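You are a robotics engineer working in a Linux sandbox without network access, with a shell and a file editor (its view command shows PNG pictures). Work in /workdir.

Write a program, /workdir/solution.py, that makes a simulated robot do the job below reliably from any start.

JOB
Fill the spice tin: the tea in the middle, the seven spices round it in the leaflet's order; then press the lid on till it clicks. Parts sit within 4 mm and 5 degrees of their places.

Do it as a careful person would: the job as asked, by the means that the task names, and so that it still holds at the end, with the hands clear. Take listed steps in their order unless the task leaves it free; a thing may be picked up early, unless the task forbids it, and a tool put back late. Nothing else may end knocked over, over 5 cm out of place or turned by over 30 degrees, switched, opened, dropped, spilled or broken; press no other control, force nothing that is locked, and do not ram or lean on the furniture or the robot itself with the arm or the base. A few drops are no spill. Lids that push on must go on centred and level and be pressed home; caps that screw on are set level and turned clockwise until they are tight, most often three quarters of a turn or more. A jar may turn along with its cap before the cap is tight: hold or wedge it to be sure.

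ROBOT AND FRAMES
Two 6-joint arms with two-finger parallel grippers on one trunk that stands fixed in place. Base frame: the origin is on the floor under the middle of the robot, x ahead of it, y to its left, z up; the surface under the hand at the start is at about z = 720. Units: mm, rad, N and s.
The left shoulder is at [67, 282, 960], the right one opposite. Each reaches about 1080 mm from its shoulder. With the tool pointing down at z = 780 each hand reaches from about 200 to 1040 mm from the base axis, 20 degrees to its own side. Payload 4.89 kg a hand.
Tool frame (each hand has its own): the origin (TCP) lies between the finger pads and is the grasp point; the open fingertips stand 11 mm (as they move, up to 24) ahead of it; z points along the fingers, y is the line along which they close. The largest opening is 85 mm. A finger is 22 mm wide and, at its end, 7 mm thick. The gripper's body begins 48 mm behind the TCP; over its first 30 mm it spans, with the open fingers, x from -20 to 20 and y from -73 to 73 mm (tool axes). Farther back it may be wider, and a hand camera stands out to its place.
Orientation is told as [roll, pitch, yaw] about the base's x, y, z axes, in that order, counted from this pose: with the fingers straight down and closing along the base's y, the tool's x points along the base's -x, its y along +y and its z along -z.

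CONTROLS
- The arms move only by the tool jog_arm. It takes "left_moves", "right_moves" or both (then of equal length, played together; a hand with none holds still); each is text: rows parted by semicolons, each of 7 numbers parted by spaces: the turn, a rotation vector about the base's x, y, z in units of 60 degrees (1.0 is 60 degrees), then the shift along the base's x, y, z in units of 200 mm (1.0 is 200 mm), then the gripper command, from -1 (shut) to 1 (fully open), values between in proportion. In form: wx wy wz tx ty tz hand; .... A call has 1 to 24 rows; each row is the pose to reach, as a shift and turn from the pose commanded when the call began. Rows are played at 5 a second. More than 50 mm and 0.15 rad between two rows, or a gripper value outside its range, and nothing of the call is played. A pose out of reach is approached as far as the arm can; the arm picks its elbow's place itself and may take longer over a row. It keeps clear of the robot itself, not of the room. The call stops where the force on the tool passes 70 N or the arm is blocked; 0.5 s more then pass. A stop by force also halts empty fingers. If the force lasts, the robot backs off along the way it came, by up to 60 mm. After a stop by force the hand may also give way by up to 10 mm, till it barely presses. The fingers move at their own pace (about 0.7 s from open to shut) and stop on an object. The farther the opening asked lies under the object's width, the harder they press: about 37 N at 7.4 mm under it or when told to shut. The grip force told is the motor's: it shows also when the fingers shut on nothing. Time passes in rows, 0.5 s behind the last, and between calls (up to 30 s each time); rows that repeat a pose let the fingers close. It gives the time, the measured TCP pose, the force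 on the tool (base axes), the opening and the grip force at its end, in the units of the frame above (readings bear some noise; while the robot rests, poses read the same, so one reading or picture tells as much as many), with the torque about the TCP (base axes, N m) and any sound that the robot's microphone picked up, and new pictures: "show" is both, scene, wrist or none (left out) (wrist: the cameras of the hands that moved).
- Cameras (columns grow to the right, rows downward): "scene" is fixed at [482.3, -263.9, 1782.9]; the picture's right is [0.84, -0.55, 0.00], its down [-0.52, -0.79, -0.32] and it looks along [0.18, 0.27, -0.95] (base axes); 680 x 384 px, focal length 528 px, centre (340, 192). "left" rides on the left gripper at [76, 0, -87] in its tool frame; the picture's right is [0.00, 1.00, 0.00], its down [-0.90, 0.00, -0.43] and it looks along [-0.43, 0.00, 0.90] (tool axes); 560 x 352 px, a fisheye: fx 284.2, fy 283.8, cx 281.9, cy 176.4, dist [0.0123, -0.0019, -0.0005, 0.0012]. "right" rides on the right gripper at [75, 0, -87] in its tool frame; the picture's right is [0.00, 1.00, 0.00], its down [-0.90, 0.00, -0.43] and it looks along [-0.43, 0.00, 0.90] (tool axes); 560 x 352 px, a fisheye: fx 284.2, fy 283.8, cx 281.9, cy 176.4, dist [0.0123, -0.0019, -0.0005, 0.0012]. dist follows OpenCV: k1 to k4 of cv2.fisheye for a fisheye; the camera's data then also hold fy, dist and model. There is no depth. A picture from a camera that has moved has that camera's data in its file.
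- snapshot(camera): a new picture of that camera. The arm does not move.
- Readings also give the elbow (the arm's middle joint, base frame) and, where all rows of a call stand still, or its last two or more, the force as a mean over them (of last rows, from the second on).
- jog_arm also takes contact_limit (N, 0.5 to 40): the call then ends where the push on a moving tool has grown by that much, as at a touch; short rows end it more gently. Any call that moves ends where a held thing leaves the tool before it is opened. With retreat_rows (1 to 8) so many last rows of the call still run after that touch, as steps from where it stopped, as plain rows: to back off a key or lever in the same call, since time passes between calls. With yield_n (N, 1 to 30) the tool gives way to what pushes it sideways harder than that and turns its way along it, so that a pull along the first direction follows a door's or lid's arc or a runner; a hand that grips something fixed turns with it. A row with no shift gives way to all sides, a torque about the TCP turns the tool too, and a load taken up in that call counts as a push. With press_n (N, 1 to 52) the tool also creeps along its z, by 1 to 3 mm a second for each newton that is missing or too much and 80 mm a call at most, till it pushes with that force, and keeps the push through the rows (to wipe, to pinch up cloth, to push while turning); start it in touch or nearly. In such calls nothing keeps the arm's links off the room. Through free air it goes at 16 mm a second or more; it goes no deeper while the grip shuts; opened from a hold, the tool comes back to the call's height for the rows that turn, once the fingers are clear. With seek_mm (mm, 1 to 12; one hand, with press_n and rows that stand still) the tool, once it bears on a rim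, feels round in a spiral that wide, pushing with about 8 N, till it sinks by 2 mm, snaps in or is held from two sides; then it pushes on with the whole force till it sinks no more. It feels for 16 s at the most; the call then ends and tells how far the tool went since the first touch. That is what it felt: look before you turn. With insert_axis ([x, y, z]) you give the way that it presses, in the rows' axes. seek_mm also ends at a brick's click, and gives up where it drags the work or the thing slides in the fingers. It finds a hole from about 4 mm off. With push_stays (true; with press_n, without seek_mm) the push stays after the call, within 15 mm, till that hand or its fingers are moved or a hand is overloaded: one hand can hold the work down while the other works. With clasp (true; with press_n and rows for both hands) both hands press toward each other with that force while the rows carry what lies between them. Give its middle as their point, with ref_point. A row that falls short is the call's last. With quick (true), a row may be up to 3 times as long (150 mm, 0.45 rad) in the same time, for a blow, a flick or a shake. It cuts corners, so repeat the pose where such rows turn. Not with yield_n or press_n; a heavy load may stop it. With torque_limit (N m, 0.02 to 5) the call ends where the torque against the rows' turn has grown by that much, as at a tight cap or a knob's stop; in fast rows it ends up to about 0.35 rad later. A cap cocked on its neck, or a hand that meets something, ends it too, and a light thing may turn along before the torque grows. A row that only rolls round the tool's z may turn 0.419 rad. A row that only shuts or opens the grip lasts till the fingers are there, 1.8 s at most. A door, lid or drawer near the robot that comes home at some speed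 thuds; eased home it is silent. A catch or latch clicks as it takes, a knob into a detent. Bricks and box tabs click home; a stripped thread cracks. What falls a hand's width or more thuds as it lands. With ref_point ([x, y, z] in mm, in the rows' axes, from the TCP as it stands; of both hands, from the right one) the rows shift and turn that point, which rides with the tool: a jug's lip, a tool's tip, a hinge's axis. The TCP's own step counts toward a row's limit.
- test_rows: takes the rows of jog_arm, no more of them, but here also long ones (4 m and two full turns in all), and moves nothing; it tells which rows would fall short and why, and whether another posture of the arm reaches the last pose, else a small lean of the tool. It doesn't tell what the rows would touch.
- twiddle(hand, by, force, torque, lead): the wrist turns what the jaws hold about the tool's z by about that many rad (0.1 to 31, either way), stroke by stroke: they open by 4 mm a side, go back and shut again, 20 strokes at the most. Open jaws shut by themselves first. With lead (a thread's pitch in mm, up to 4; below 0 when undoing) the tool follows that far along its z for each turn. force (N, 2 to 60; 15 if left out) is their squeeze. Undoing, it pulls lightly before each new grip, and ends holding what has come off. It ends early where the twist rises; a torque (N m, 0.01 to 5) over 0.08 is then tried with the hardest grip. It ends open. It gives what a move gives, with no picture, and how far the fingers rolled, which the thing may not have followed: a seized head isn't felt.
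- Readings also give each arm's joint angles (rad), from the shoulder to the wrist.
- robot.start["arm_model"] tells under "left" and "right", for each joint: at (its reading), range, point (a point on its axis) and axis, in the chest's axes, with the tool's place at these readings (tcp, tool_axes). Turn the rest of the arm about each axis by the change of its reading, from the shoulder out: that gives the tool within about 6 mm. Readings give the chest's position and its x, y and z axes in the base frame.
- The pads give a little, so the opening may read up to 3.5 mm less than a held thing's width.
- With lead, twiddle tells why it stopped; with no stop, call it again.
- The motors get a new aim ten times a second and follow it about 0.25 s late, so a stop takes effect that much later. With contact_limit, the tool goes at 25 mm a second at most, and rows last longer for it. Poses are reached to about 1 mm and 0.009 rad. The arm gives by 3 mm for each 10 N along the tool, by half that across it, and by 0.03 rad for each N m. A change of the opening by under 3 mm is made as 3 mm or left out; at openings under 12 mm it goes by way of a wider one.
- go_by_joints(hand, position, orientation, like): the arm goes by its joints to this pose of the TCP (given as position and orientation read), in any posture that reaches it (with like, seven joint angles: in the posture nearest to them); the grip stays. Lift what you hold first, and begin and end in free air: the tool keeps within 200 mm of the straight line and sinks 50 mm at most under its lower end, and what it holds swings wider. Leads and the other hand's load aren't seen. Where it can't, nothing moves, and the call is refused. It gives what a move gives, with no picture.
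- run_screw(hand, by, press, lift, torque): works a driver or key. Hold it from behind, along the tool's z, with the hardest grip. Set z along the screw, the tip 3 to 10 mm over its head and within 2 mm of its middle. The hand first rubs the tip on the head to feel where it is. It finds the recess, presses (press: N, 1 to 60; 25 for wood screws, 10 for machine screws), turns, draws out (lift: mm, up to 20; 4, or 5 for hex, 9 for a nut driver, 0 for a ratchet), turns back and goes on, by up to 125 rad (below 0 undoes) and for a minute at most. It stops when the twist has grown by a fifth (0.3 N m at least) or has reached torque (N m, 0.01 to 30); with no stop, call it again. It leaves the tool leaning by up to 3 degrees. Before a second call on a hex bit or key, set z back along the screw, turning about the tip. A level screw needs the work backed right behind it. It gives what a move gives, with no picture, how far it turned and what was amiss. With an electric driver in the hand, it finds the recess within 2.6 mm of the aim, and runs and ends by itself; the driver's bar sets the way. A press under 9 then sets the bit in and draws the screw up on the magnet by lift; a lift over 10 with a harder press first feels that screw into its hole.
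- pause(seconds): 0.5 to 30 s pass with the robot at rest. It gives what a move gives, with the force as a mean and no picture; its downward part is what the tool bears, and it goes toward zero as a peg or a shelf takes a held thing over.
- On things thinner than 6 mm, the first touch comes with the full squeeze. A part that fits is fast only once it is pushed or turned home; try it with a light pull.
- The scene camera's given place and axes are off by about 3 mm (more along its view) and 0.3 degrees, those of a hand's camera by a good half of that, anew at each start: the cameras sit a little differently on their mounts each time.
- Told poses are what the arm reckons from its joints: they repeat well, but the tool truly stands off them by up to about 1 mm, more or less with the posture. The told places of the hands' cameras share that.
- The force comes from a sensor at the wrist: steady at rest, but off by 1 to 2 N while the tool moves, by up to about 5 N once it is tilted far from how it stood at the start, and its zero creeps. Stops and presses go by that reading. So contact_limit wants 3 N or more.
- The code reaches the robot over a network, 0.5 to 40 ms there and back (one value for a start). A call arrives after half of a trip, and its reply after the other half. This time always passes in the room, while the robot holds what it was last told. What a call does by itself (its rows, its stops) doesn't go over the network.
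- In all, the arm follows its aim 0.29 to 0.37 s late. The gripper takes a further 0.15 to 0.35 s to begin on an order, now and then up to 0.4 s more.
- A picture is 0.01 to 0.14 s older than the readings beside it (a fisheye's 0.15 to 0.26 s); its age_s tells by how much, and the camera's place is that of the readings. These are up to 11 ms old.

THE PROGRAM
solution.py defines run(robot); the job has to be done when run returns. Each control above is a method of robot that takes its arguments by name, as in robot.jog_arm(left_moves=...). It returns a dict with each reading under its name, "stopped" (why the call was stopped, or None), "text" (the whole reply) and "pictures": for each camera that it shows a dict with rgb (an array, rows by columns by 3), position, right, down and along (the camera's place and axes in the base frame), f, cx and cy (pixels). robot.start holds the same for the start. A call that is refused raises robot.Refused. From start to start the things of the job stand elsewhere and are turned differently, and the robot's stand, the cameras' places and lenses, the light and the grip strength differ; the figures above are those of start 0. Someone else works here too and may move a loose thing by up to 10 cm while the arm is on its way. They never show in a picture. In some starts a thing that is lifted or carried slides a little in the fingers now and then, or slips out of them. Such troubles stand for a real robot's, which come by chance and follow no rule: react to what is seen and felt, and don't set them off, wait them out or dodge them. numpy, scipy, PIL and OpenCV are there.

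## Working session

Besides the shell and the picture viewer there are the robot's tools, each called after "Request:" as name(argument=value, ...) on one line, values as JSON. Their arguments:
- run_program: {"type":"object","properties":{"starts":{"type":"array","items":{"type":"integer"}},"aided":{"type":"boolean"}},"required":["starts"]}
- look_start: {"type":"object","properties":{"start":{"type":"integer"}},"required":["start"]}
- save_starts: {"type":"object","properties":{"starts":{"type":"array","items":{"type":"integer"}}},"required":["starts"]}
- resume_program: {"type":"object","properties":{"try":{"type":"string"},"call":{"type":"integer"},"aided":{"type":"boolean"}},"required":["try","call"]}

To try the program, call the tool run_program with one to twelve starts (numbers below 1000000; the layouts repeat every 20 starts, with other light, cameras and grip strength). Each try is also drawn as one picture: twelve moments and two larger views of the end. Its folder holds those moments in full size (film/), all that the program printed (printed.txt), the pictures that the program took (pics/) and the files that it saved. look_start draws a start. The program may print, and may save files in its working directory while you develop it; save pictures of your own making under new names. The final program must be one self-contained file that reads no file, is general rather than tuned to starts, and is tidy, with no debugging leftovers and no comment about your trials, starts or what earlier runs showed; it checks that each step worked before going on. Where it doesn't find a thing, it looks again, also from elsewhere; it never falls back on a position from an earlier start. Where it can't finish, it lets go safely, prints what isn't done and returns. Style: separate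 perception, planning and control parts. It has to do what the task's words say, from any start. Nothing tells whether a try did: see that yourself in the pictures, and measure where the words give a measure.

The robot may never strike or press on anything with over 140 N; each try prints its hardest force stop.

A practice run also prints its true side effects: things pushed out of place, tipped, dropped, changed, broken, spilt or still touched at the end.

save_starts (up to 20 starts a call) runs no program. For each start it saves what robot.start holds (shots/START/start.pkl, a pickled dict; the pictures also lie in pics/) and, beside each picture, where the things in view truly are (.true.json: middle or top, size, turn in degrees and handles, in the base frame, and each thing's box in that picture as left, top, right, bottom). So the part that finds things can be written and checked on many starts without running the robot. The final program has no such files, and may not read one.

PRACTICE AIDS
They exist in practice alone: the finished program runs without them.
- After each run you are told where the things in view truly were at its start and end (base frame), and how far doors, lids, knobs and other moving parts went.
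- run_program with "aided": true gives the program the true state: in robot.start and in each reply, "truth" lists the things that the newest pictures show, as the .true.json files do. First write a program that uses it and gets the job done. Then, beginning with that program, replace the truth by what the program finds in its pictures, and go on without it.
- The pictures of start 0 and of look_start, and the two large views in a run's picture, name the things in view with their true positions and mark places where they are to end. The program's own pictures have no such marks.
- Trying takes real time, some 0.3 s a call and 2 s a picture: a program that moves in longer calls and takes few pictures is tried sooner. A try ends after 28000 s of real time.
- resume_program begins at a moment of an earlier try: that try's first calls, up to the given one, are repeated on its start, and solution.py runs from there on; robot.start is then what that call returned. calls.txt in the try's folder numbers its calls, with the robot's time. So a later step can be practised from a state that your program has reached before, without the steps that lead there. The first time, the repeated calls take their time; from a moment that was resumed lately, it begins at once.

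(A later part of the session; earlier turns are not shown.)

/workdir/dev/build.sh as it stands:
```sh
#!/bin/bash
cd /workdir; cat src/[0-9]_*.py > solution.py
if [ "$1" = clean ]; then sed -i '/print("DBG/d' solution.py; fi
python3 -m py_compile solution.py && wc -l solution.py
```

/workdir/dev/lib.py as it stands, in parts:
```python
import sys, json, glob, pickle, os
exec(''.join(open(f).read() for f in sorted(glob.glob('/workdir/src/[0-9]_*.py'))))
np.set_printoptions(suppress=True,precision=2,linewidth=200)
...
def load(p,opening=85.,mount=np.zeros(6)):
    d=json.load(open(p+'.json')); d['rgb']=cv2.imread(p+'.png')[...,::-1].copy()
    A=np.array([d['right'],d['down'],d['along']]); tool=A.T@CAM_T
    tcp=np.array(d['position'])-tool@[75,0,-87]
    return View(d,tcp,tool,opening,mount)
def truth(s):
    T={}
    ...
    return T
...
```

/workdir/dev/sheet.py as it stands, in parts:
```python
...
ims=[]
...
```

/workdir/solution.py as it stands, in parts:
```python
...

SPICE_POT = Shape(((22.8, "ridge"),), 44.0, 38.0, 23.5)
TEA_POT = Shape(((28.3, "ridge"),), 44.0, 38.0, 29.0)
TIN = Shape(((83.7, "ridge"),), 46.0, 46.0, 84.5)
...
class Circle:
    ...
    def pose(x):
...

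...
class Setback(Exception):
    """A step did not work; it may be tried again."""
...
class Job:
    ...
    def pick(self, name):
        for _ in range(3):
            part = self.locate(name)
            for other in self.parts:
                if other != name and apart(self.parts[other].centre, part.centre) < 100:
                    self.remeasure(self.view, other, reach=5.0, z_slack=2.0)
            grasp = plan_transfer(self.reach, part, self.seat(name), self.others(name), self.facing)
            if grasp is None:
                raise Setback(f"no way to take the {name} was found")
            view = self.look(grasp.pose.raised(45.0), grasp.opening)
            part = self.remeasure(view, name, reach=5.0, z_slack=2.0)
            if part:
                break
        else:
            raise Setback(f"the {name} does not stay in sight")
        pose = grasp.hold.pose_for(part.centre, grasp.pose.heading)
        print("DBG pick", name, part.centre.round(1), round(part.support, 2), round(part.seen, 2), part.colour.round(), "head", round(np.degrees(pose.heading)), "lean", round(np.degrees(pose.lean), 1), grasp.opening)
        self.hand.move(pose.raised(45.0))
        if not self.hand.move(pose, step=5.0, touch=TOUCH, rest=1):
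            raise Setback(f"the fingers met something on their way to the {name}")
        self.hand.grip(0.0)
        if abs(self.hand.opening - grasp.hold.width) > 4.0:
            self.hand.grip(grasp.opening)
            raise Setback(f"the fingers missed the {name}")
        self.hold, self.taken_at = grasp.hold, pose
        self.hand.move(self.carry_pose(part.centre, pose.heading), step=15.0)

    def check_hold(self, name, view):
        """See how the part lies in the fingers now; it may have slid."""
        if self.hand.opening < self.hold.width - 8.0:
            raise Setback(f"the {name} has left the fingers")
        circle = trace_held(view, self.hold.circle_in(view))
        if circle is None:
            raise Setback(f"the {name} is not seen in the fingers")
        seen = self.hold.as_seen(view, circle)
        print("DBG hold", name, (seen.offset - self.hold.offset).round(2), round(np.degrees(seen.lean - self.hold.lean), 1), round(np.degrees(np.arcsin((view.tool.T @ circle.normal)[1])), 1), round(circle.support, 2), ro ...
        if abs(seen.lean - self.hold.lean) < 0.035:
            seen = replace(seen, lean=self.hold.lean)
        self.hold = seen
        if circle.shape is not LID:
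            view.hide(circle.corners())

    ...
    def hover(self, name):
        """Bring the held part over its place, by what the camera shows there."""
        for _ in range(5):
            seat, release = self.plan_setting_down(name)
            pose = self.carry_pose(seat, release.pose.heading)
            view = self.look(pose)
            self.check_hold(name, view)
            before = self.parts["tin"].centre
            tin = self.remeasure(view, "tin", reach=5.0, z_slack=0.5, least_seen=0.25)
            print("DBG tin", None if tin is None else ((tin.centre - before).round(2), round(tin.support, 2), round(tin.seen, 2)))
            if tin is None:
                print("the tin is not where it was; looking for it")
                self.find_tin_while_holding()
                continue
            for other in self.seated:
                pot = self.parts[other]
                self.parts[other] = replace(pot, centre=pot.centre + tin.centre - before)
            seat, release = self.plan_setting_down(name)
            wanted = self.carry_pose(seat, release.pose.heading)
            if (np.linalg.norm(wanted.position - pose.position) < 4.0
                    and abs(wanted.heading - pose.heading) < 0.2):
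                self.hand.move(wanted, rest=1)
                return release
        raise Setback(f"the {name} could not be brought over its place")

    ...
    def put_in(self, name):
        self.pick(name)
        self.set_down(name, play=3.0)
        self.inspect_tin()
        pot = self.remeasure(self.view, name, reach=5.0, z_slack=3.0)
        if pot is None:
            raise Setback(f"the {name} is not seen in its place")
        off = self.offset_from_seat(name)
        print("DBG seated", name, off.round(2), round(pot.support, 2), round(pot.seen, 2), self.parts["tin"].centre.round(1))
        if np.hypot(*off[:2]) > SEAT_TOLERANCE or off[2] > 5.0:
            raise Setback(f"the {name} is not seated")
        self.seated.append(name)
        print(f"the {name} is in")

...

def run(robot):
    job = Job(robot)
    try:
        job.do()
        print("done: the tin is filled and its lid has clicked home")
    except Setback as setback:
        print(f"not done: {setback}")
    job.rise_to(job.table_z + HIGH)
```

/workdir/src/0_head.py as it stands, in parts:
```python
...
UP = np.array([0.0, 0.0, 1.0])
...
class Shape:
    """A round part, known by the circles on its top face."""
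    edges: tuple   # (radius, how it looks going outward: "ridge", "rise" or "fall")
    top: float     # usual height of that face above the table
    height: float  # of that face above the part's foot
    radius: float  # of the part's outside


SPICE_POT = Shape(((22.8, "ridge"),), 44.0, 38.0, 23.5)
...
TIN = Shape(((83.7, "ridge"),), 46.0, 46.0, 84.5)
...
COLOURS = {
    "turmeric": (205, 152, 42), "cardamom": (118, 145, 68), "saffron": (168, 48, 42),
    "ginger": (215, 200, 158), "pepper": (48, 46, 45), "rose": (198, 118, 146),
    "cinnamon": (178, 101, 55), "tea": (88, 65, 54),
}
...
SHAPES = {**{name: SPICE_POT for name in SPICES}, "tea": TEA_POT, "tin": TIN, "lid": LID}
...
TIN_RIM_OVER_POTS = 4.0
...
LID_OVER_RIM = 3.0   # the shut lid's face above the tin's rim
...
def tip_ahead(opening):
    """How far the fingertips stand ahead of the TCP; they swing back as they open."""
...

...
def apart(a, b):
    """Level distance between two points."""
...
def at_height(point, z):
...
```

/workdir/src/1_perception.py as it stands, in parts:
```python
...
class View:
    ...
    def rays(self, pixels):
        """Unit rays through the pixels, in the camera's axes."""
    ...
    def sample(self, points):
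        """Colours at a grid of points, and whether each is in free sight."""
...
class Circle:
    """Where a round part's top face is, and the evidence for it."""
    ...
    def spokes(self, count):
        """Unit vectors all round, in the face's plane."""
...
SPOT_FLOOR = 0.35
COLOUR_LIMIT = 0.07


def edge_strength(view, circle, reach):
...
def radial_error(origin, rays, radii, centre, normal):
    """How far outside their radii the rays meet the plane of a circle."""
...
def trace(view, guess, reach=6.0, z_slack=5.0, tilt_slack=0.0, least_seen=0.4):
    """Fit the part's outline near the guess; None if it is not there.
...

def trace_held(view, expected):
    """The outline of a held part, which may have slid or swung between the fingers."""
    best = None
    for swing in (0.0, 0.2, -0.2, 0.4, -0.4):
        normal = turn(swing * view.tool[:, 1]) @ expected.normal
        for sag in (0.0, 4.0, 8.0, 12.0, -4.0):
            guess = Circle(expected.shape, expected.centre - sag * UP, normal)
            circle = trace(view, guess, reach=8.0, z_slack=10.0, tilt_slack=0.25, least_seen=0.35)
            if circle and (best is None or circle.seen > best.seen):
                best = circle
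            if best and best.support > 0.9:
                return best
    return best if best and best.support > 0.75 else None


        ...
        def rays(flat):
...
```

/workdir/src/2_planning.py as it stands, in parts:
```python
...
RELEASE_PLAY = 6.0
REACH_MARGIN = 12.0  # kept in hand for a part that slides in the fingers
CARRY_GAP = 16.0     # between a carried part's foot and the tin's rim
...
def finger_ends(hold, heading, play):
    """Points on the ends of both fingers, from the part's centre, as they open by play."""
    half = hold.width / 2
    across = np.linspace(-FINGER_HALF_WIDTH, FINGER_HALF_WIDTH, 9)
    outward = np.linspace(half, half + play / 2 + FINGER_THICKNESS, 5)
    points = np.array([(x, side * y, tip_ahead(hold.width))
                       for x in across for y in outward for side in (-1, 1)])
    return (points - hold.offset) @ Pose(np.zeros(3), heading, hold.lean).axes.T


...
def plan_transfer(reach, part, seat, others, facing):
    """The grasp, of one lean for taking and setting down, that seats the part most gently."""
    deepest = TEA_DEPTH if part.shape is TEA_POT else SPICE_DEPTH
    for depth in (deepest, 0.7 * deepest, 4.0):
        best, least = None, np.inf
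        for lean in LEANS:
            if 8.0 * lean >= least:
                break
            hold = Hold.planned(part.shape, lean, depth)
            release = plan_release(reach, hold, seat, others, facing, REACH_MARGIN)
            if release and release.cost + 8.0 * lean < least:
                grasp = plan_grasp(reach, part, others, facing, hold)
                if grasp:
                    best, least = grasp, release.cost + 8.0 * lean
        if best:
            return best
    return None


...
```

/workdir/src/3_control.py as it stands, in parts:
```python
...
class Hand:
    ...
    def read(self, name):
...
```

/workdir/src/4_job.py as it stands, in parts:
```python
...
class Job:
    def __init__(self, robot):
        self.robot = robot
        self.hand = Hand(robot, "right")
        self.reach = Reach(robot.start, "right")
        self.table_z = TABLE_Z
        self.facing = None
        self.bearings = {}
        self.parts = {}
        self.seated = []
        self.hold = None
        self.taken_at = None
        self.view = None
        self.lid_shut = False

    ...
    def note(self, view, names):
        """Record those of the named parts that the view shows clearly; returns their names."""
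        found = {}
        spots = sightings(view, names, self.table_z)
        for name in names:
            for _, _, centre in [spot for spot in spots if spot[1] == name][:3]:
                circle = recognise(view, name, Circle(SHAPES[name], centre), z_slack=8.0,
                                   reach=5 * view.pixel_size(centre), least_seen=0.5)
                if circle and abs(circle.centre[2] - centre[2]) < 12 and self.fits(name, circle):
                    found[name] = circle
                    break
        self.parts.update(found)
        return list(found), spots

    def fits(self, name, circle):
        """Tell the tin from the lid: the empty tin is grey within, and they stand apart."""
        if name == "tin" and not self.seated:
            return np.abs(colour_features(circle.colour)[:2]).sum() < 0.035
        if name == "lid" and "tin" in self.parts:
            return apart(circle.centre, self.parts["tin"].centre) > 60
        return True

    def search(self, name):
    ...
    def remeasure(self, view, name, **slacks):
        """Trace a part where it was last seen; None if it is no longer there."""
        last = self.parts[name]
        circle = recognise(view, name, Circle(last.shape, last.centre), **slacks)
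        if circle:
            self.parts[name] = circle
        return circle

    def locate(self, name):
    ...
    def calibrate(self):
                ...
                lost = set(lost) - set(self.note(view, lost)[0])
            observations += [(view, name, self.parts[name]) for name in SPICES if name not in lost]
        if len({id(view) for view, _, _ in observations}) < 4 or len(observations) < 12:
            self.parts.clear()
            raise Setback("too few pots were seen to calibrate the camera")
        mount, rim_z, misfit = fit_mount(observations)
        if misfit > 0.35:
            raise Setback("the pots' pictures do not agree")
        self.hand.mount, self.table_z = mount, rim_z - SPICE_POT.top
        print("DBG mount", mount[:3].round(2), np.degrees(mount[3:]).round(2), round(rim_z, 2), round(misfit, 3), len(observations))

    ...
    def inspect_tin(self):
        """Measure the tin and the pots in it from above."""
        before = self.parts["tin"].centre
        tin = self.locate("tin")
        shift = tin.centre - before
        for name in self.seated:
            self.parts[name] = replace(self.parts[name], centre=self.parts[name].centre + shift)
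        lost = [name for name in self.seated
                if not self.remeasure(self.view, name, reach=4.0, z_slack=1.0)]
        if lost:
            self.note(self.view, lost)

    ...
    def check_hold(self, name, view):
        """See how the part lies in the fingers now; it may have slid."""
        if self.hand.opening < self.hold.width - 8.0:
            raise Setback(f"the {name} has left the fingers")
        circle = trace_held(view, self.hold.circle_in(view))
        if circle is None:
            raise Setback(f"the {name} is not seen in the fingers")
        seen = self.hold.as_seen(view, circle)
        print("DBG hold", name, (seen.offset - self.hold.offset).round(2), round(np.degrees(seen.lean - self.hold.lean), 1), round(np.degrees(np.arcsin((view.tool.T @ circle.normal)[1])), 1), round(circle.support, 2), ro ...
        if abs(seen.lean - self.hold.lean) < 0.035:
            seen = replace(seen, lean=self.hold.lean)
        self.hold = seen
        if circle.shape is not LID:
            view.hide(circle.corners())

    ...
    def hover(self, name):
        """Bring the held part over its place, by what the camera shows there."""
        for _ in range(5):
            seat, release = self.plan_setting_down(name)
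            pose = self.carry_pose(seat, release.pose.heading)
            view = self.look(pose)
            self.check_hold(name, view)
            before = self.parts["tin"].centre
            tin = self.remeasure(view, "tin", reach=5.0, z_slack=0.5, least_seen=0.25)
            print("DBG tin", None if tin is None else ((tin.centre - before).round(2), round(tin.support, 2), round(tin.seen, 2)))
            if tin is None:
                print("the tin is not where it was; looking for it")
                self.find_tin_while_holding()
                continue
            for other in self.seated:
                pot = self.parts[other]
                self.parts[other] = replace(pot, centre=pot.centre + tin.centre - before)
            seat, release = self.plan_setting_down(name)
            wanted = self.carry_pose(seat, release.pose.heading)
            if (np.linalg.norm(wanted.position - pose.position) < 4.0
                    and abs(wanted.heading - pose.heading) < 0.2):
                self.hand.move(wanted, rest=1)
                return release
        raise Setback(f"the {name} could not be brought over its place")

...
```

```bash
cd /workdir && cat > dev/ed.py <<'E'
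def sub(path, old, new, n=1):
    path='/workdir/src/'+{0:'0_head.py',1:'1_perception.py',2:'2_planning.py',3:'3_control.py',4:'4_job.py'}[path]
    s=open(path).read()
    assert s.count(old)>=1, (path, old)
    if n==1: assert s.count(old)==1, (path, old, s.count(old))
    open(path,'w').write(s.replace(old,new))
E
python3 - <<'E'
exec(open('/workdir/dev/ed.py').read())
sub(2,'''    """Points on the ends of both fingers, from the part's centre, as they open by play."""''','''    """Points on the ends of both fingers, from the part's centre, as they open by play."""''')
sub(2,'''    points = np.array([(x, side * y, tip_ahead(hold.width))
                       for x in across for y in outward for side in (-1, 1)])
''','''    profile = [(x, 0.0) for x in across] + [(x, back) for x in across[[0, -1]]
                                            for back in (5.0, 10.0, 15.0, 20.0)]
    points = np.array([(x, side * y, tip_ahead(hold.width) - back)
                       for x, back in profile for y in outward for side in (-1, 1)])
''')
sub(2,'8.0 * lean','LEAN_COST * lean',3)
sub(2,'''REACH_MARGIN = 12.0 ''','''LEAN_COST = 40.0     # in mm of sinking that a radian of lean is worth
REACH_MARGIN = 12.0 ''')
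sub(0,'''    radius: float  # of the part's outside
''','''    radius: float  # of the part's outside
''')
sub(1,'''def trace_held(view, expected):''','''def levelled(view, circle, levels):
    """Slide the circle along its line of sight to a level that it is near, if there is one."""
    z = min(levels, key=lambda level: abs(level - circle.centre[2]))
    if abs(z - circle.centre[2]) > LEVEL_PLAY:
        return circle
    sight = circle.centre - view.origin
    return replace(circle, centre=view.origin + sight * (z - view.origin[2]) / sight[2])


def trace_held(view, expected):''')
sub(1,'''COLOUR_LIMIT = 0.07
''','''COLOUR_LIMIT = 0.07
LEVEL_PLAY = 3.5
''')
sub(4,'''                    found[name] = circle
''','''                    found[name] = levelled(view, circle, self.levels(name, circle))
''')
sub(4,'''    def fits(self, name, circle):''','''    def over_tin(self, circle):
        return "tin" in self.parts and apart(circle.centre, self.parts["tin"].centre) < 70

    def levels(self, name, circle):
        """The heights that a part's face has when it stands flat where it is."""
        if name in COLOURS and self.over_tin(circle):
            return [self.table_z + TIN.top - TIN_RIM_OVER_POTS]
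        if name == "lid" and self.over_tin(circle):
            return [self.table_z + TIN.top + LID_OVER_RIM]
        return [self.table_z + circle.shape.top, self.table_z + circle.shape.height]

    def fits(self, name, circle):''')
sub(4,'''        if name == "lid" and "tin" in self.parts:
            return apart(circle.centre, self.parts["tin"].centre) > 60
        return True
''','''        return name != "lid" or not self.over_tin(circle)
''')
sub(4,'''        if circle:
            self.parts[name] = circle
        return circle
''','''        if circle is None:
            return None
        if self.calibrated:
            circle = levelled(view, circle, self.levels(name, circle))
        self.parts[name] = circle
        return circle
''')
sub(4,'''        self.facing = None
''','''        self.calibrated = False
        self.facing = None
''')
sub(4,'''        self.hand.mount, self.table_z = mount, rim_z - SPICE_POT.top
''','''        self.hand.mount, self.table_z, self.calibrated = mount, rim_z - SPICE_POT.top, True
''')
sub(4,'reach=5.0, z_slack=0.5, least_seen=0.25','reach=5.0, z_slack=4.0, least_seen=0.25')
sub(4,'reach=4.0, z_slack=1.0)]','reach=4.0, z_slack=3.0)]')
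E
dev/build.sh
```

```text
1335 solution.py
```

Request:
run_program(starts=[7,0])

```text
start 7: the program ran to its end; ended at 227 s after 127 calls; force stops 0; side effects: none; picture: runs/011_start7/film.png
truly, at the start (base frame, mm): spice tin middle [850.0, -37.0, 743.0], turned -121.0 degrees; turmeric pot middle [653.0, 227.0, 745.0], turned -44.0 degrees; cardamom pot middle [751.0, 133.0, 745.0], turned 6.0 degrees; saffron pot middle [671.0, 99.0, 745.0], turned 56.0 degrees; ginger pot middle [573.0, 193.0, 745.0], turned 106.0 degrees; pepper pot middle [622.0, 146.0, 745.0], turned 156.0 degrees; rose petal pot middle [605.0, 274.0, 745.0], turned -154.0 degrees; cinnamon pot middle [702.0, 180.0, 745.0], turned -104.0 degrees; tea leaf pot middle [999.0, -174.0, 745.0], turned -61.0 degrees; window lid middle [1088.0, -285.0, 744.0], turned -51.0 degrees; mug middle [765.0, 386.0, 844.0], turned -69.0 degrees; paper napkin middle [691.0, 477.0, 812.0], its own corners [[594.0, 476.0, 837.0], [688.0, 378.0, 834.0], [794.0, 484.0, 808.0], [698.0, 580.0, 808.0]], 100% lying open; paper napkin middle [690.0, 477.0, 810.0], its own corners [[594.0, 476.0, 835.0], [688.0, 379.0, 832.0], [794.0, 485.0, 807.0], [697.0, 581.0, 807.0]], 98% lying open; paper napkin middle [691.0, 477.0, 809.0], its own corners [[594.0, 476.0, 833.0], [688.0, 378.0, 831.0], [794.0, 485.0, 806.0], [698.0, 581.0, 806.0]], 100% lying open; paper napkin middle [690.0, 477.0, 808.0], its own corners [[593.0, 476.0, 832.0], [688.0, 378.0, 829.0], [794.0, 485.0, 805.0], [697.0, 581.0, 805.0]], 97% lying open; mug middle [819.0, 430.0, 844.0], turned -83.0 degrees
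truly, at the end (base frame, mm): spice tin middle [850.0, -38.0, 743.0], turned -121.0 degrees; turmeric pot middle [654.0, 227.0, 745.0], turned -44.0 degrees; cardamom pot middle [854.0, -96.0, 743.0], turned 42.0 degrees; saffron pot middle [896.0, -70.0, 743.0], turned -20.0 degrees; ginger pot middle [904.0, -22.0, 743.0], turned 91.0 degrees; pepper pot middle [622.0, 147.0, 745.0], turned 156.0 degrees; rose petal pot middle [604.0, 275.0, 745.0], turned -154.0 degrees; cinnamon pot middle [703.0, 181.0, 745.0], turned -104.0 degrees; tea leaf pot middle [850.0, -39.0, 743.0], turned -46.0 degrees; window lid middle [1088.0, -285.0, 744.0], turned -51.0 degrees; mug middle [765.0, 386.0, 844.0], turned -69.0 degrees; spice tray middle [650.0, 175.0, 729.0], turned -44.0 degrees; mug middle [819.0, 430.0, 844.0], turned -83.0 degrees; paper napkin middle [691.0, 477.0, 812.0], its own corners [[594.0, 476.0, 837.0], [688.0, 378.0, 834.0], [794.0, 484.0, 808.0], [698.0, 580.0, 808.0]], 100% lying open; paper napkin middle [690.0, 477.0, 810.0], its own corners [[594.0, 476.0, 835.0], [688.0, 379.0, 832.0], [794.0, 485.0, 807.0], [697.0, 581.0, 807.0]], 98% lying open; paper napkin middle [691.0, 477.0, 809.0], its own corners [[594.0, 476.0, 833.0], [688.0, 378.0, 831.0], [794.0, 485.0, 806.0], [698.0, 581.0, 806.0]], 100% lying open
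ick saffron [671.9  99.2 763.4] 1.0 1.0 [129.  43.  37.] head 43 lean 5.0 65.0
DBG hold saffron [-0.84  0.23  1.67] 0.1 -0.9 0.99 0.69 46.8
DBG tin (array([ 0.42, -0.18,  0.  ]), np.float64(0.98), np.float64(0.49))
DBG lower saffron sink 13.9 short 0.1 head -27 [0.  0.  0.1]
DBG seated saffron [-0.4   1.03  0.  ] 1.0 1.0 [850.5 -37.2 765.4]
the saffron is in
DBG pick cardamom [752.1 133.2 763.4] 1.0 1.0 [105. 126.  64.] head 43 lean 0.0 65.0
setback: the fingers met something on their way to the cardamom
DBG pick cardamom [752.2 133.  763.4] 1.0 1.0 [100. 121.  61.] head 43 lean 0.0 65.0
setback: the fingers met something on their way to the cardamom
DBG pick cardamom [751.9 132.9 763.4] 1.0 1.0 [108. 130.  66.] head 43 lean 0.0 65.0
setback: the fingers met something on their way to the cardamom
DBG pick cardamom [752.1 132.9 763.4] 1.0 1.0 [108. 131.  66.] head 43 lean 0.0 65.0
setback: the fingers met something on their way to the cardamom
DBG pick cardamom [752.1 133.  763.4] 1.0 1.0 [108. 130.  66.] head 43 lean 0.0 65.0
DBG hold cardamom [-1.52 -0.2   1.98] -0.4 -0.6 0.99 0.69 46.8
DBG tin (array([-0.11, -0.47,  0.  ]), np.float64(1.0), np.float64(0.44))
DBG lower cardamom sink 12.5 short 24.8 head 88 [-0.2  0.7 24.8]
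the cardamom met something on its way down
DBG hold cardamom [-0.11 -0.13  0.1 ] -0.4 -0.3 0.99 0.69 46.8
DBG tin (array([ 0.26, -0.49,  0.  ]), np.float64(1.0), np.float64(0.44))
DBG lower cardamom sink 12.4 short -0.1 head 88 [-0.1 -0.2 -0.1]
DBG seated cardamom [-0.34 -0.4   0.  ] 1.0 1.0 [850.9 -38.5 765.4]
the cardamom is in
DBG pick turmeric [654.3 227.2 763.4] 1.0 1.0 [201. 150.  46.] head 43 lean 0.0 65.0
setback: the fingers met something on their way to the turmeric
DBG pick turmeric [654.2 227.3 763.4] 1.0 1.0 [204. 153.  46.] head 43 lean 0.0 65.0
setback: the fingers met something on their way to the turmeric
DBG pick turmeric [654.4 227.5 763.4] 1.0 1.0 [181. 134.  40.] head 43 lean 0.0 65.0
setback: the fingers met something on their way to the turmeric
DBG pick turmeric [654.2 227.6 763.4] 0.99 0.99 [186. 139.  41.] head 43 lean 0.0 65.0
setback: the fingers met something on their way to the turmeric
DBG pick turmeric [654.6 227.6 763.4] 1.0 1.0 [201. 150.  45.] head 43 lean 0.0 65.0
setback: the fingers met something on their way to the turmeric
DBG pick turmeric [654.3 227.4 763.4] 1.0 1.0 [184. 137.  41.] head 43 lean 0.0 65.0
setback: the fingers met something on their way to the turmeric
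not done: too many setbacks

start 0: the program ran to its end; ended at 194 s after 106 calls; force stops 0; side effects: none; picture: runs/011_start0/film.png
truly, at the start (base frame, mm): spice tin middle [728.0, 16.0, 743.0], turned 137.0 degrees; turmeric pot middle [493.0, 192.0, 745.0], turned -46.0 degrees; cardamom pot middle [587.0, 94.0, 745.0], turned 4.0 degrees; saffron pot middle [506.0, 63.0, 745.0], turned 54.0 degrees; ginger pot middle [412.0, 161.0, 745.0], turned 104.0 degrees; pepper pot middle [459.0, 112.0, 745.0], turned 154.0 degrees; rose petal pot middle [446.0, 241.0, 745.0], turned -156.0 degrees; cinnamon pot middle [540.0, 143.0, 745.0], turned -106.0 degrees; tea leaf pot middle [787.0, -212.0, 745.0], turned -48.0 degrees; window lid middle [899.0, -300.0, 744.0], turned -38.0 degrees; mug middle [588.0, 351.0, 844.0], turned -69.0 degrees; mug middle [642.0, 395.0, 844.0], turned -83.0 degrees; paper napkin middle [514.0, 441.0, 812.0], its own corners [[417.0, 441.0, 837.0], [512.0, 343.0, 834.0], [618.0, 449.0, 808.0], [521.0, 545.0, 808.0]], 100% lying open; paper napkin middle [513.0, 442.0, 810.0], its own corners [[417.0, 441.0, 835.0], [511.0, 343.0, 832.0], [617.0, 450.0, 807.0], [521.0, 546.0, 807.0]], 98% lying open; paper napkin middle [514.0, 441.0, 809.0], its own corners [[417.0, 440.0, 833.0], [511.0, 343.0, 831.0], [618.0, 449.0, 806.0], [521.0, 545.0, 806.0]], 100% lying open; paper napkin middle [513.0, 442.0, 808.0], its own corners [[416.0, 440.0, 832.0], [511.0, 343.0, 829.0], [617.0, 450.0, 805.0], [520.0, 546.0, 805.0]], 97% lying open
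truly, at the end (base frame, mm): spice tin middle [728.0, 14.0, 743.0], turned 137.0 degrees; turmeric pot middle [493.0, 192.0, 745.0], turned -46.0 degrees; cardamom pot middle [733.0, -43.0, 743.0], turned 47.0 degrees; saffron pot middle [775.0, -16.0, 743.0], turned -14.0 degrees; ginger pot middle [782.0, 32.0, 743.0], turned 84.0 degrees; pepper pot middle [458.0, 112.0, 745.0], turned 154.0 degrees; rose petal pot middle [446.0, 241.0, 745.0], turned -156.0 degrees; cinnamon pot middle [540.0, 143.0, 745.0], turned -107.0 degrees; tea leaf pot middle [727.0, 13.0, 743.0], turned -48.0 degrees; window lid middle [899.0, -300.0, 744.0], turned -38.0 degrees; mug middle [588.0, 351.0, 844.0], turned -69.0 degrees; spice tray middle [488.0, 140.0, 729.0], turned -46.0 degrees; mug middle [642.0, 395.0, 844.0], turned -83.0 degrees; paper napkin middle [514.0, 441.0, 812.0], its own corners [[417.0, 441.0, 837.0], [512.0, 343.0, 834.0], [618.0, 449.0, 808.0], [521.0, 545.0, 808.0]], 100% lying open; paper napkin middle [513.0, 442.0, 810.0], its own corners [[417.0, 441.0, 835.0], [511.0, 343.0, 832.0], [617.0, 450.0, 807.0], [521.0, 546.0, 807.0]], 98% lying open; paper napkin middle [514.0, 441.0, 809.0], its own corners [[417.0, 440.0, 833.0], [511.0, 343.0, 831.0], [618.0, 449.0, 806.0], [521.0, 545.0, 806.0]], 100% lying open
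2, -0.32,  0.  ]), np.float64(0.94), np.float64(0.5))
DBG lower ginger sink 0.0 short -1.4 head 26 [ 0.5 -0.  -1.4]
DBG seated ginger [-0.09 -0.13  0.  ] 1.0 1.0 [728.1  16.2 766.5]
the ginger is in
DBG pick saffron [506.1  62.7 764.5] 1.0 1.0 [150.  51.  45.] head 46 lean 0.0 65.0
setback: the fingers met something on their way to the saffron
DBG pick saffron [506.   62.6 764.5] 1.0 1.0 [134.  44.  39.] head 46 lean 0.0 65.0
DBG hold saffron [-0.97  0.64  2.18] -0.5 -0.1 1.0 0.69 46.5
DBG tin (array([ 0.5 , -0.32,  0.  ]), np.float64(0.98), np.float64(0.51))
DBG lower saffron sink 12.3 short 0.2 head -24 [0.4 0.4 0.2]
DBG seated saffron [-0.42  0.88  0.  ] 1.0 1.0 [728.4  16.  766.5]
the saffron is in
DBG pick cardamom [587.3  93.2 764.5] 1.0 1.0 [111. 134.  68.] head 46 lean 0.0 65.0
DBG hold cardamom [-0.61 -0.04  2.02] -0.1 -0.2 0.94 0.66 46.5
DBG tin (array([-0.38, -1.49,  0.  ]), np.float64(1.0), np.float64(0.45))
DBG lower cardamom sink 12.5 short 25.0 head 91 [ 0.8  0.4 25. ]
the cardamom met something on its way down
DBG hold cardamom [-0.34 -0.07  0.21] -0.4 -0.0 0.94 0.66 46.5
DBG tin (array([ 0.16, -0.67,  0.  ]), np.float64(1.0), np.float64(0.44))
DBG lower cardamom sink 12.3 short 24.7 head 91 [-0.4  0.6 24.7]
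the cardamom met something on its way down
DBG hold cardamom [ 0.13 -0.36 -0.17] -0.4 0.0 0.94 0.66 46.5
DBG tin (array([ 0.02, -0.41,  0.  ]), np.float64(1.0), np.float64(0.45))
DBG lower cardamom sink 12.4 short 0.4 head 91 [-0.3  0.1  0.4]
DBG seated cardamom [-0.57 -0.16  0.  ] 1.0 1.0 [728.5  13.9 766.5]
the cardamom is in
DBG pick turmeric [493.5 191.9 764.5] 1.0 1.0 [202. 151.  46.] head 46 lean 0.0 65.0
setback: the fingers met something on their way to the turmeric
DBG pick turmeric [493.5 191.6 764.5] 1.0 1.0 [206. 154.  47.] head 46 lean 0.0 65.0
setback: the fingers met something on their way to the turmeric
DBG pick turmeric [493.4 191.7 764.5] 0.98 0.98 [197. 147.  44.] head 46 lean 0.0 65.0
setback: the fingers met something on their way to the turmeric
DBG pick turmeric [493.4 191.9 764.5] 1.0 1.0 [204. 153.  46.] head 46 lean 0.0 65.0
setback: the fingers met something on their way to the turmeric
DBG pick turmeric [493.6 191.9 764.5] 0.98 0.98 [216. 162.  50.] head 46 lean 0.0 65.0
setback: the fingers met something on their way to the turmeric
DBG pick turmeric [493.5 191.7 764.5] 1.0 1.0 [226. 170.  52.] head 46 lean 0.0 65.0
setback: the fingers met something on their way to the turmeric
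not done: too many setbacks
```

```bash
cd /workdir && ls runs/011_start0 runs/011_start0/pics | tr '\n' ' '; echo; head -12 runs/011_start0/printed.txt; sed -n 78,86p runs/011_start0/calls.txt
```

```text
runs/011_start0: calls.txt film film.png pics printed.txt solution.py  runs/011_start0/pics: 000_left.json 000_left.png 000_right.json 000_right.png 000_scene.json 000_scene.png 003_right.json 003_right.png 005_right.json 005_right.png 006_right.json 006_right.png 007_right.json 007_right.png 009_right.json 009_right.png 010_right.json 010_right.png 013_right.json 013_right.png 015_right.json 015_right.png 016_right.json 016_right.png 017_right.json 017_right.png 019_right.json 019_right.png 020_right.json 020_right.png 022_right.json 022_right.png 028_right.json 028_right.png 035_right.json 035_right.png 036_right.json 036_right.png 038_right.json 038_right.png 044_right.json 044_right.png 051_right.json 051_right.png 052_right.json 052_right.png 053_right.json 053_right.png 058_right.json 058_right.png 060_right.json 060_right.png 066_right.json 066_right.png 073_right.json 073_right.png 074_right.json 074_right.png 076_right.json 076_right.png 082_right.json 082_right.png 087_right.json 087_right.png 091_right.json 091_right.png 097_right.json 097_right.png 099_right.json 099_right.png 100_right.json 100_right.png 105_right.json 105_right.png 106_right.json 106_right.png 110_right.json 110_right.png 112_right.json 112_right.png 116_right.json 116_right.png 117_right.json 117_right.png 122_right.json 122_right.png 123_right.json 123_right.png 128_right.json 128_right.png 129_right.json 129_right.png 
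DBG mount [-1.85 -1.08  1.99] [-0.03  0.33 -0.39] 764.45 0.097 28
the leaflet's order, clockwise: ginger, saffron, cardamom, turmeric, cinnamon, rose, pepper
DBG pick tea [ 787.7 -212.4  764.5] 1.0 1.0 [69. 52. 45.] head 46 lean 0.0 76.0
DBG hold tea [-0.91 -0.05  2.04] 0.1 0.1 0.98 0.67 57.7
DBG tin (array([-0.46, -0.52,  0.  ]), np.float64(0.87), np.float64(0.55))
DBG lower tea sink 0.0 short -1.4 head 46 [ 0.4  0.2 -1.4]
DBG seated tea [-0.39 -1.13  0.  ] 1.0 1.0 [728.3  16.3 766.5]
the tea is in
DBG pick ginger [412.3 161.3 764.5] 0.9 0.9 [221. 206. 166.] head 46 lean 0.0 65.0
DBG hold ginger [-0.9   0.14  2.18] -0.2 0.1 0.97 0.68 46.8
DBG tin (array([ 0.42, -0.32,  0.  ]), np.float64(0.94), np.float64(0.5))
DBG lower ginger sink 0.0 short -1.4 head 26 [ 0.5 -0.  -1.4]
78 152.3 s jog_arm
79 155.0 s jog_arm
80 156.0 s jog_arm
81 157.3 s jog_arm
82 158.8 s jog_arm
83 159.6 s jog_arm
84 162.3 s jog_arm
85 163.3 s jog_arm
86 164.6 s jog_arm
```

```bash
cd /workdir && export OMP_NUM_THREADS=1 OPENBLAS_NUM_THREADS=1 && cat > dev/t5.py <<'E'
exec(open('/workdir/dev/lib.py').read())
import re,matplotlib
E
python3 -c "import matplotlib; print(matplotlib.__version__)"; cat > dev/t5.py <<'E'
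exec(open('/workdir/dev/lib.py').read())
import re
def mount_of(run):
    l=[x for x in open(run+'/printed.txt') if 'DBG mount' in x][0]
    v=[float(x) for x in re.findall(r'-?\d+\.\d*',l)]
    return np.r_[v[:3],np.radians(v[3:6])],v[6]
run='runs/011_start0'; mount,rim=mount_of(run); T=truth(0)
rows=[]
for pic,name in (('020','tea'),('022','tea'),('036','ginger'),('038','ginger'),('052','saffron'),('053','saffron'),('074','cardamom'),('076','cardamom'),('100','turmeric'),('105','turmeric')):
    v=load(f'{run}/pics/{pic}_right',70,mount)
    sh=SHAPES[name]
    c=trace(v,Circle(sh,at_height(T[name],rim)),z_slack=8)
    if c is None: print(pic,name,None); continue
    c2=levelled(v,c,[rim])
    rr=sh.radius+np.arange(-4,3.1,0.25)
    col,free=v.sample(c2.centre+c2.spokes(96)[:,None]*rr[:,None])
    w=col.min(-1)
    print(pic,name,'dist',np.linalg.norm(c.centre-v.origin).round(),'z',(c.centre[2]-rim).round(2),'r',np.median(radial_error(v.origin,c.rays@v.axes,0*c.radii,c2.centre,UP)).round(2))
    print('   ',w.mean(0).round().astype(int))
print('   ',np.arange(-4,3.1,0.25))
E
python3 dev/t5.py
```

```text
020 tea dist 197.0 z -2.12 r 27.97
    [ 46  44  42  42  46  55  71  93 118 142 164 181 190 191 184 171 155 139 126 116 109 106 104 103 103 103 103 103 103]
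022 tea dist 150.0 z -2.08 r 27.84
    [ 38  37  35  34  34  39  52  75 103 134 161 179 187 184 172 154 137 122 113 107 104 103 102 102 101 101 100 100  99]
036 ginger dist 197.0 z -0.99 r 22.68
    [111 108 105 102 100  99 101 106 113 123 132 139 143 142 136 127 115 103  93  84  78  75  74  73  73  73  73  72  72]
038 ginger dist 159.0 z -1.25 r 22.59
    [111 107 103 100  98  97  99 105 113 124 135 143 146 145 138 127 114 102  92  86  82  81  80  80  80  80  79  79  79]
052 saffron dist 198.0 z -1.86 r 22.57
    [ 44  42  41  41  42  48  59  75  96 117 137 154 164 166 162 152 139 125 112 103  96  92  90  89  89  89  88  88  88]
053 saffron dist 160.0 z -2.18 r 22.44
    [ 38  36  35  33  34  38  49  67  89 114 138 156 165 164 155 141 125 111 100  93  89  87  87  86  86  86  86  86  86]
074 cardamom dist 197.0 z -1.92 r 22.55
    [ 47  46  45  44  46  51  60  75  93 113 130 145 153 154 149 140 127 114 102  93  87  84  82  81  80  80  79  79  78]
076 cardamom dist 160.0 z -1.88 r 22.49
    [ 43  42  40  39  39  42  49  63  82 104 124 140 149 149 142 129 115 102  91  84  81  79  78  77  76  75  75  74  74]
100 turmeric dist 159.0 z -1.68 r 22.53
    [ 34  32  31  31  32  36  43  55  73  92 111 127 137 139 134 124 111  99  90  84  80  79  78  78  77  77  77  77  76]
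105 turmeric dist 197.0 z -1.47 r 22.61
    [ 40  40  40  41  43  48  57  70  85 103 121 134 144 147 143 135 124 112 100  91  85  82  80  80  80  80  80  80  80]
    [-4.   -3.75 -3.5  -3.25 -3.   -2.75 -2.5  -2.25 -2.   -1.75 -1.5  -1.25 -1.   -0.75 -0.5  -0.25  0.    0.25  0.5   0.75  1.    1.25  1.5   1.75  2.    2.25  2.5   2.75  3.  ]Traceback (most recent call last):
  File "<string>", line 1, in <module>
    import matplotlib; print(matplotlib.__version__)
    ^^^^^^^^^^^^^^^^^
ModuleNotFoundError: No module named 'matplotlib'
```

```bash
cd /workdir && python3 - <<'E'
exec(open('/workdir/dev/ed.py').read())
sub(0,'22.8, "ridge"','22.55, "ridge"')
sub(0,'28.3, "ridge"','27.95, "ridge"')
sub(4,'''            raise Setback(f"the fingers met something on their way to the {name}")
''','''            print("DBG stop", (self.hand.position - pose.position).round(1), self.hand.opening, self.hand.read("ft_force"), self.hand.read("torque"), self.hand.reply["stopped"])
            raise Setback(f"the fingers met something on their way to the {name}")
''')
sub(4,'''        print("DBG pick", name, part.centre.round(1),''','''        print("DBG pick", name, dbg(self, name, part.centre),''')
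sub(4,'''        print("DBG hold", name, (seen.offset''','''        print("DBG hold", name, dbg(self, name, circle.centre), (seen.offset''')
sub(4,'''((tin.centre - before).round(2), round(tin.support, 2), round(tin.seen, 2)))''','''(dbg(self, "tin", tin.centre), dbg(self, "tin", before), float(round(tin.support, 2)), float(round(tin.seen, 2))))''')
sub(4,'''round(pot.seen, 2), self.parts["tin"].centre.round(1))''','''round(pot.seen, 2), dbg(self, name, pot.centre), "tin", dbg(self, "tin", self.parts["tin"].centre))''')
sub(4,'''def run(robot):''','''def dbg(job, name, centre):  # DBG
    names = {"tin": "spice tin", "tea": "tea leaf pot", "lid": "window lid", "rose": "rose petal pot"}  # DBG
    truth = job.hand.reply.get("truth") or []  # DBG
    truth = truth.get("things", []) if isinstance(truth, dict) else truth  # DBG
    for thing in truth:  # DBG
        if thing["name"] == names.get(name, name + " pot"):  # DBG
            up = {"tin": 23, "lid": -6}.get(name, 19)  # DBG
            return "err" + str((centre - np.array(thing["centre"]) - up * UP).round(1).tolist()).replace(" ", "")  # DBG
    return str(centre.round(1).tolist()).replace(" ", "")  # DBG
# DBG
# DBG
def run(robot):''')
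E
sed -i "s|sed -i '/print(\"DBG/d' solution.py|sed -i '/print(\"DBG/d;/# DBG/d' solution.py|" dev/build.sh; cat dev/build.sh; dev/build.sh; python3 -c "
import json; print(json.load(open('shots/0/pics/000_right.true.json'))['things'][0])"; grep -n "truth" dev/*.py | head -8
```

```text
#!/bin/bash
cd /workdir; cat src/[0-9]_*.py > solution.py
if [ "$1" = clean ]; then sed -i '/print("DBG/d;/# DBG/d' solution.py; fi
python3 -m py_compile solution.py && wc -l solution.py
1347 solution.py
{'name': 'spice tin', 'centre': [728.0, 16.0, 743.0], 'size': [169.0, 169.0, 46.0], 'yaw': 137.0, 'tilt': 0, 'foot_top_z': [720.0, 766.0], 'box': [365, 112, 471, 227]}
dev/base.py:32:        extra={k:v for k,v in l.items() if not k.startswith(('left','right','chest')) and k not in('stopped','text','clock','truth','pictures')}
dev/e1.py:2:    print(type(robot.start['truth']), str(robot.start['truth'])[:300])
dev/e2.py:3:    T={x['name']:np.array(x['centre']) for x in robot.start['truth']}
dev/e3.py:3:    T={x['name']:np.array(x['centre'][:2])+[.6,.2] for x in robot.start['truth']}
dev/e4.py:8:    tin=[np.array(x['centre'][:2]) for x in robot.start['truth'] if x['name']=='spice tin'][0]
dev/lib.py:12:def truth(s):
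dev/t3.py:6:    v=load(p); T=truth(s); out=[]
dev/t5.py:7:run='runs/011_start0'; mount,rim=mount_of(run); T=truth(0)
```

Request:
run_program(starts=[0], aided=true)

```text
start 0: the program ran to its end; ended at 133 s after 52 calls; force stops 0; side effects: none; picture: runs/012_start0/film.png
truly, at the start (base frame, mm): spice tin middle [728.0, 16.0, 743.0], turned 137.0 degrees; turmeric pot middle [493.0, 192.0, 745.0], turned -46.0 degrees; cardamom pot middle [587.0, 94.0, 745.0], turned 4.0 degrees; saffron pot middle [506.0, 63.0, 745.0], turned 54.0 degrees; ginger pot middle [412.0, 161.0, 745.0], turned 104.0 degrees; pepper pot middle [459.0, 112.0, 745.0], turned 154.0 degrees; rose petal pot middle [446.0, 241.0, 745.0], turned -156.0 degrees; cinnamon pot middle [540.0, 143.0, 745.0], turned -106.0 degrees; tea leaf pot middle [787.0, -212.0, 745.0], turned -48.0 degrees; window lid middle [899.0, -300.0, 744.0], turned -38.0 degrees; mug middle [588.0, 351.0, 844.0], turned -69.0 degrees; mug middle [642.0, 395.0, 844.0], turned -83.0 degrees; paper napkin middle [514.0, 441.0, 812.0], its own corners [[417.0, 441.0, 837.0], [512.0, 343.0, 834.0], [618.0, 449.0, 808.0], [521.0, 545.0, 808.0]], 100% lying open; paper napkin middle [513.0, 442.0, 810.0], its own corners [[417.0, 441.0, 835.0], [511.0, 343.0, 832.0], [617.0, 450.0, 807.0], [521.0, 546.0, 807.0]], 98% lying open; paper napkin middle [514.0, 441.0, 809.0], its own corners [[417.0, 440.0, 833.0], [511.0, 343.0, 831.0], [618.0, 449.0, 806.0], [521.0, 545.0, 806.0]], 100% lying open; paper napkin middle [513.0, 442.0, 808.0], its own corners [[416.0, 440.0, 832.0], [511.0, 343.0, 829.0], [617.0, 450.0, 805.0], [520.0, 546.0, 805.0]], 97% lying open
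truly, at the end (base frame, mm): spice tin middle [728.0, 16.0, 743.0], turned 137.0 degrees; turmeric pot middle [493.0, 192.0, 745.0], turned -46.0 degrees; cardamom pot middle [587.0, 94.0, 745.0], turned 4.0 degrees; saffron pot middle [506.0, 63.0, 745.0], turned 54.0 degrees; ginger pot middle [412.0, 161.0, 745.0], turned 104.0 degrees; pepper pot middle [459.0, 112.0, 745.0], turned 154.0 degrees; rose petal pot middle [446.0, 241.0, 745.0], turned -156.0 degrees; cinnamon pot middle [540.0, 143.0, 745.0], turned -106.0 degrees; tea leaf pot middle [787.0, -212.0, 745.0], turned -48.0 degrees; window lid middle [899.0, -300.0, 744.0], turned -38.0 degrees; spice tin leaflet middle [912.0, 164.0, 853.0], turned -49.0 degrees; spice tray middle [488.0, 140.0, 729.0], turned -46.0 degrees; lid tray middle [866.0, -274.0, 729.0], turned -38.0 degrees; mug middle [588.0, 351.0, 844.0], turned -69.0 degrees
DBG mount [-1.52  0.48 -3.81] [ 0.09  0.18 -0.05] 764.12 0.109 28
setback: the leaflet could not be read
setback: the leaflet could not be read
setback: the leaflet could not be read
setback: the leaflet could not be read
setback: the leaflet could not be read
setback: the leaflet could not be read
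not done: too many setbacks
```

```bash
cd /workdir && export OMP_NUM_THREADS=1 OPENBLAS_NUM_THREADS=1 && ls runs/012_start0/pics/*.png | tr '\n' ' ' && python3 dev/sheet.py dev/a.png 3 0.8 $(ls runs/012_start0/pics/0[12]*_right.png | sed -n 2,10p)
```

```text
runs/012_start0/pics/000_left.png runs/012_start0/pics/000_right.png runs/012_start0/pics/000_scene.png runs/012_start0/pics/003_right.png runs/012_start0/pics/005_right.png runs/012_start0/pics/006_right.png runs/012_start0/pics/007_right.png runs/012_start0/pics/009_right.png runs/012_start0/pics/010_right.png runs/012_start0/pics/013_right.png runs/012_start0/pics/015_right.png runs/012_start0/pics/016_right.png runs/012_start0/pics/017_right.png runs/012_start0/pics/019_right.png runs/012_start0/pics/020_right.png runs/012_start0/pics/022_right.png runs/012_start0/pics/023_right.png runs/012_start0/pics/025_right.png runs/012_start0/pics/026_right.png runs/012_start0/pics/027_right.png runs/012_start0/pics/029_right.png runs/012_start0/pics/030_right.png runs/012_start0/pics/032_right.png runs/012_start0/pics/033_right.png runs/012_start0/pics/035_right.png runs/012_start0/pics/036_right.png runs/012_start0/pics/037_right.png runs/012_start0/pics/039_right.png runs/012_start0/pics/040_right.png runs/012_start0/pics/042_right.png runs/012_start0/pics/043_right.png runs/012_start0/pics/045_right.png runs/012_start0/pics/046_right.png runs/012_start0/pics/047_right.png runs/012_start0/pics/049_right.png runs/012_start0/pics/050_right.png runs/012_start0/pics/052_right.png runs/012_start0/pics/053_right.png runs/012_start0/pics/055_right.png runs/012_start0/pics/056_right.png runs/012_start0/pics/057_right.png runs/012_start0/pics/059_right.png runs/012_start0/pics/060_right.png runs/012_start0/pics/062_right.png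 runs/012_start0/pics/063_right.png runs/012_start0/pics/065_right.png runs/012_start0/pics/066_right.png runs/012_start0/pics/067_right.png runs/012_start0/pics/069_right.png runs/012_start0/pics/070_right.png runs/012_start0/pics/071_right.png 
```

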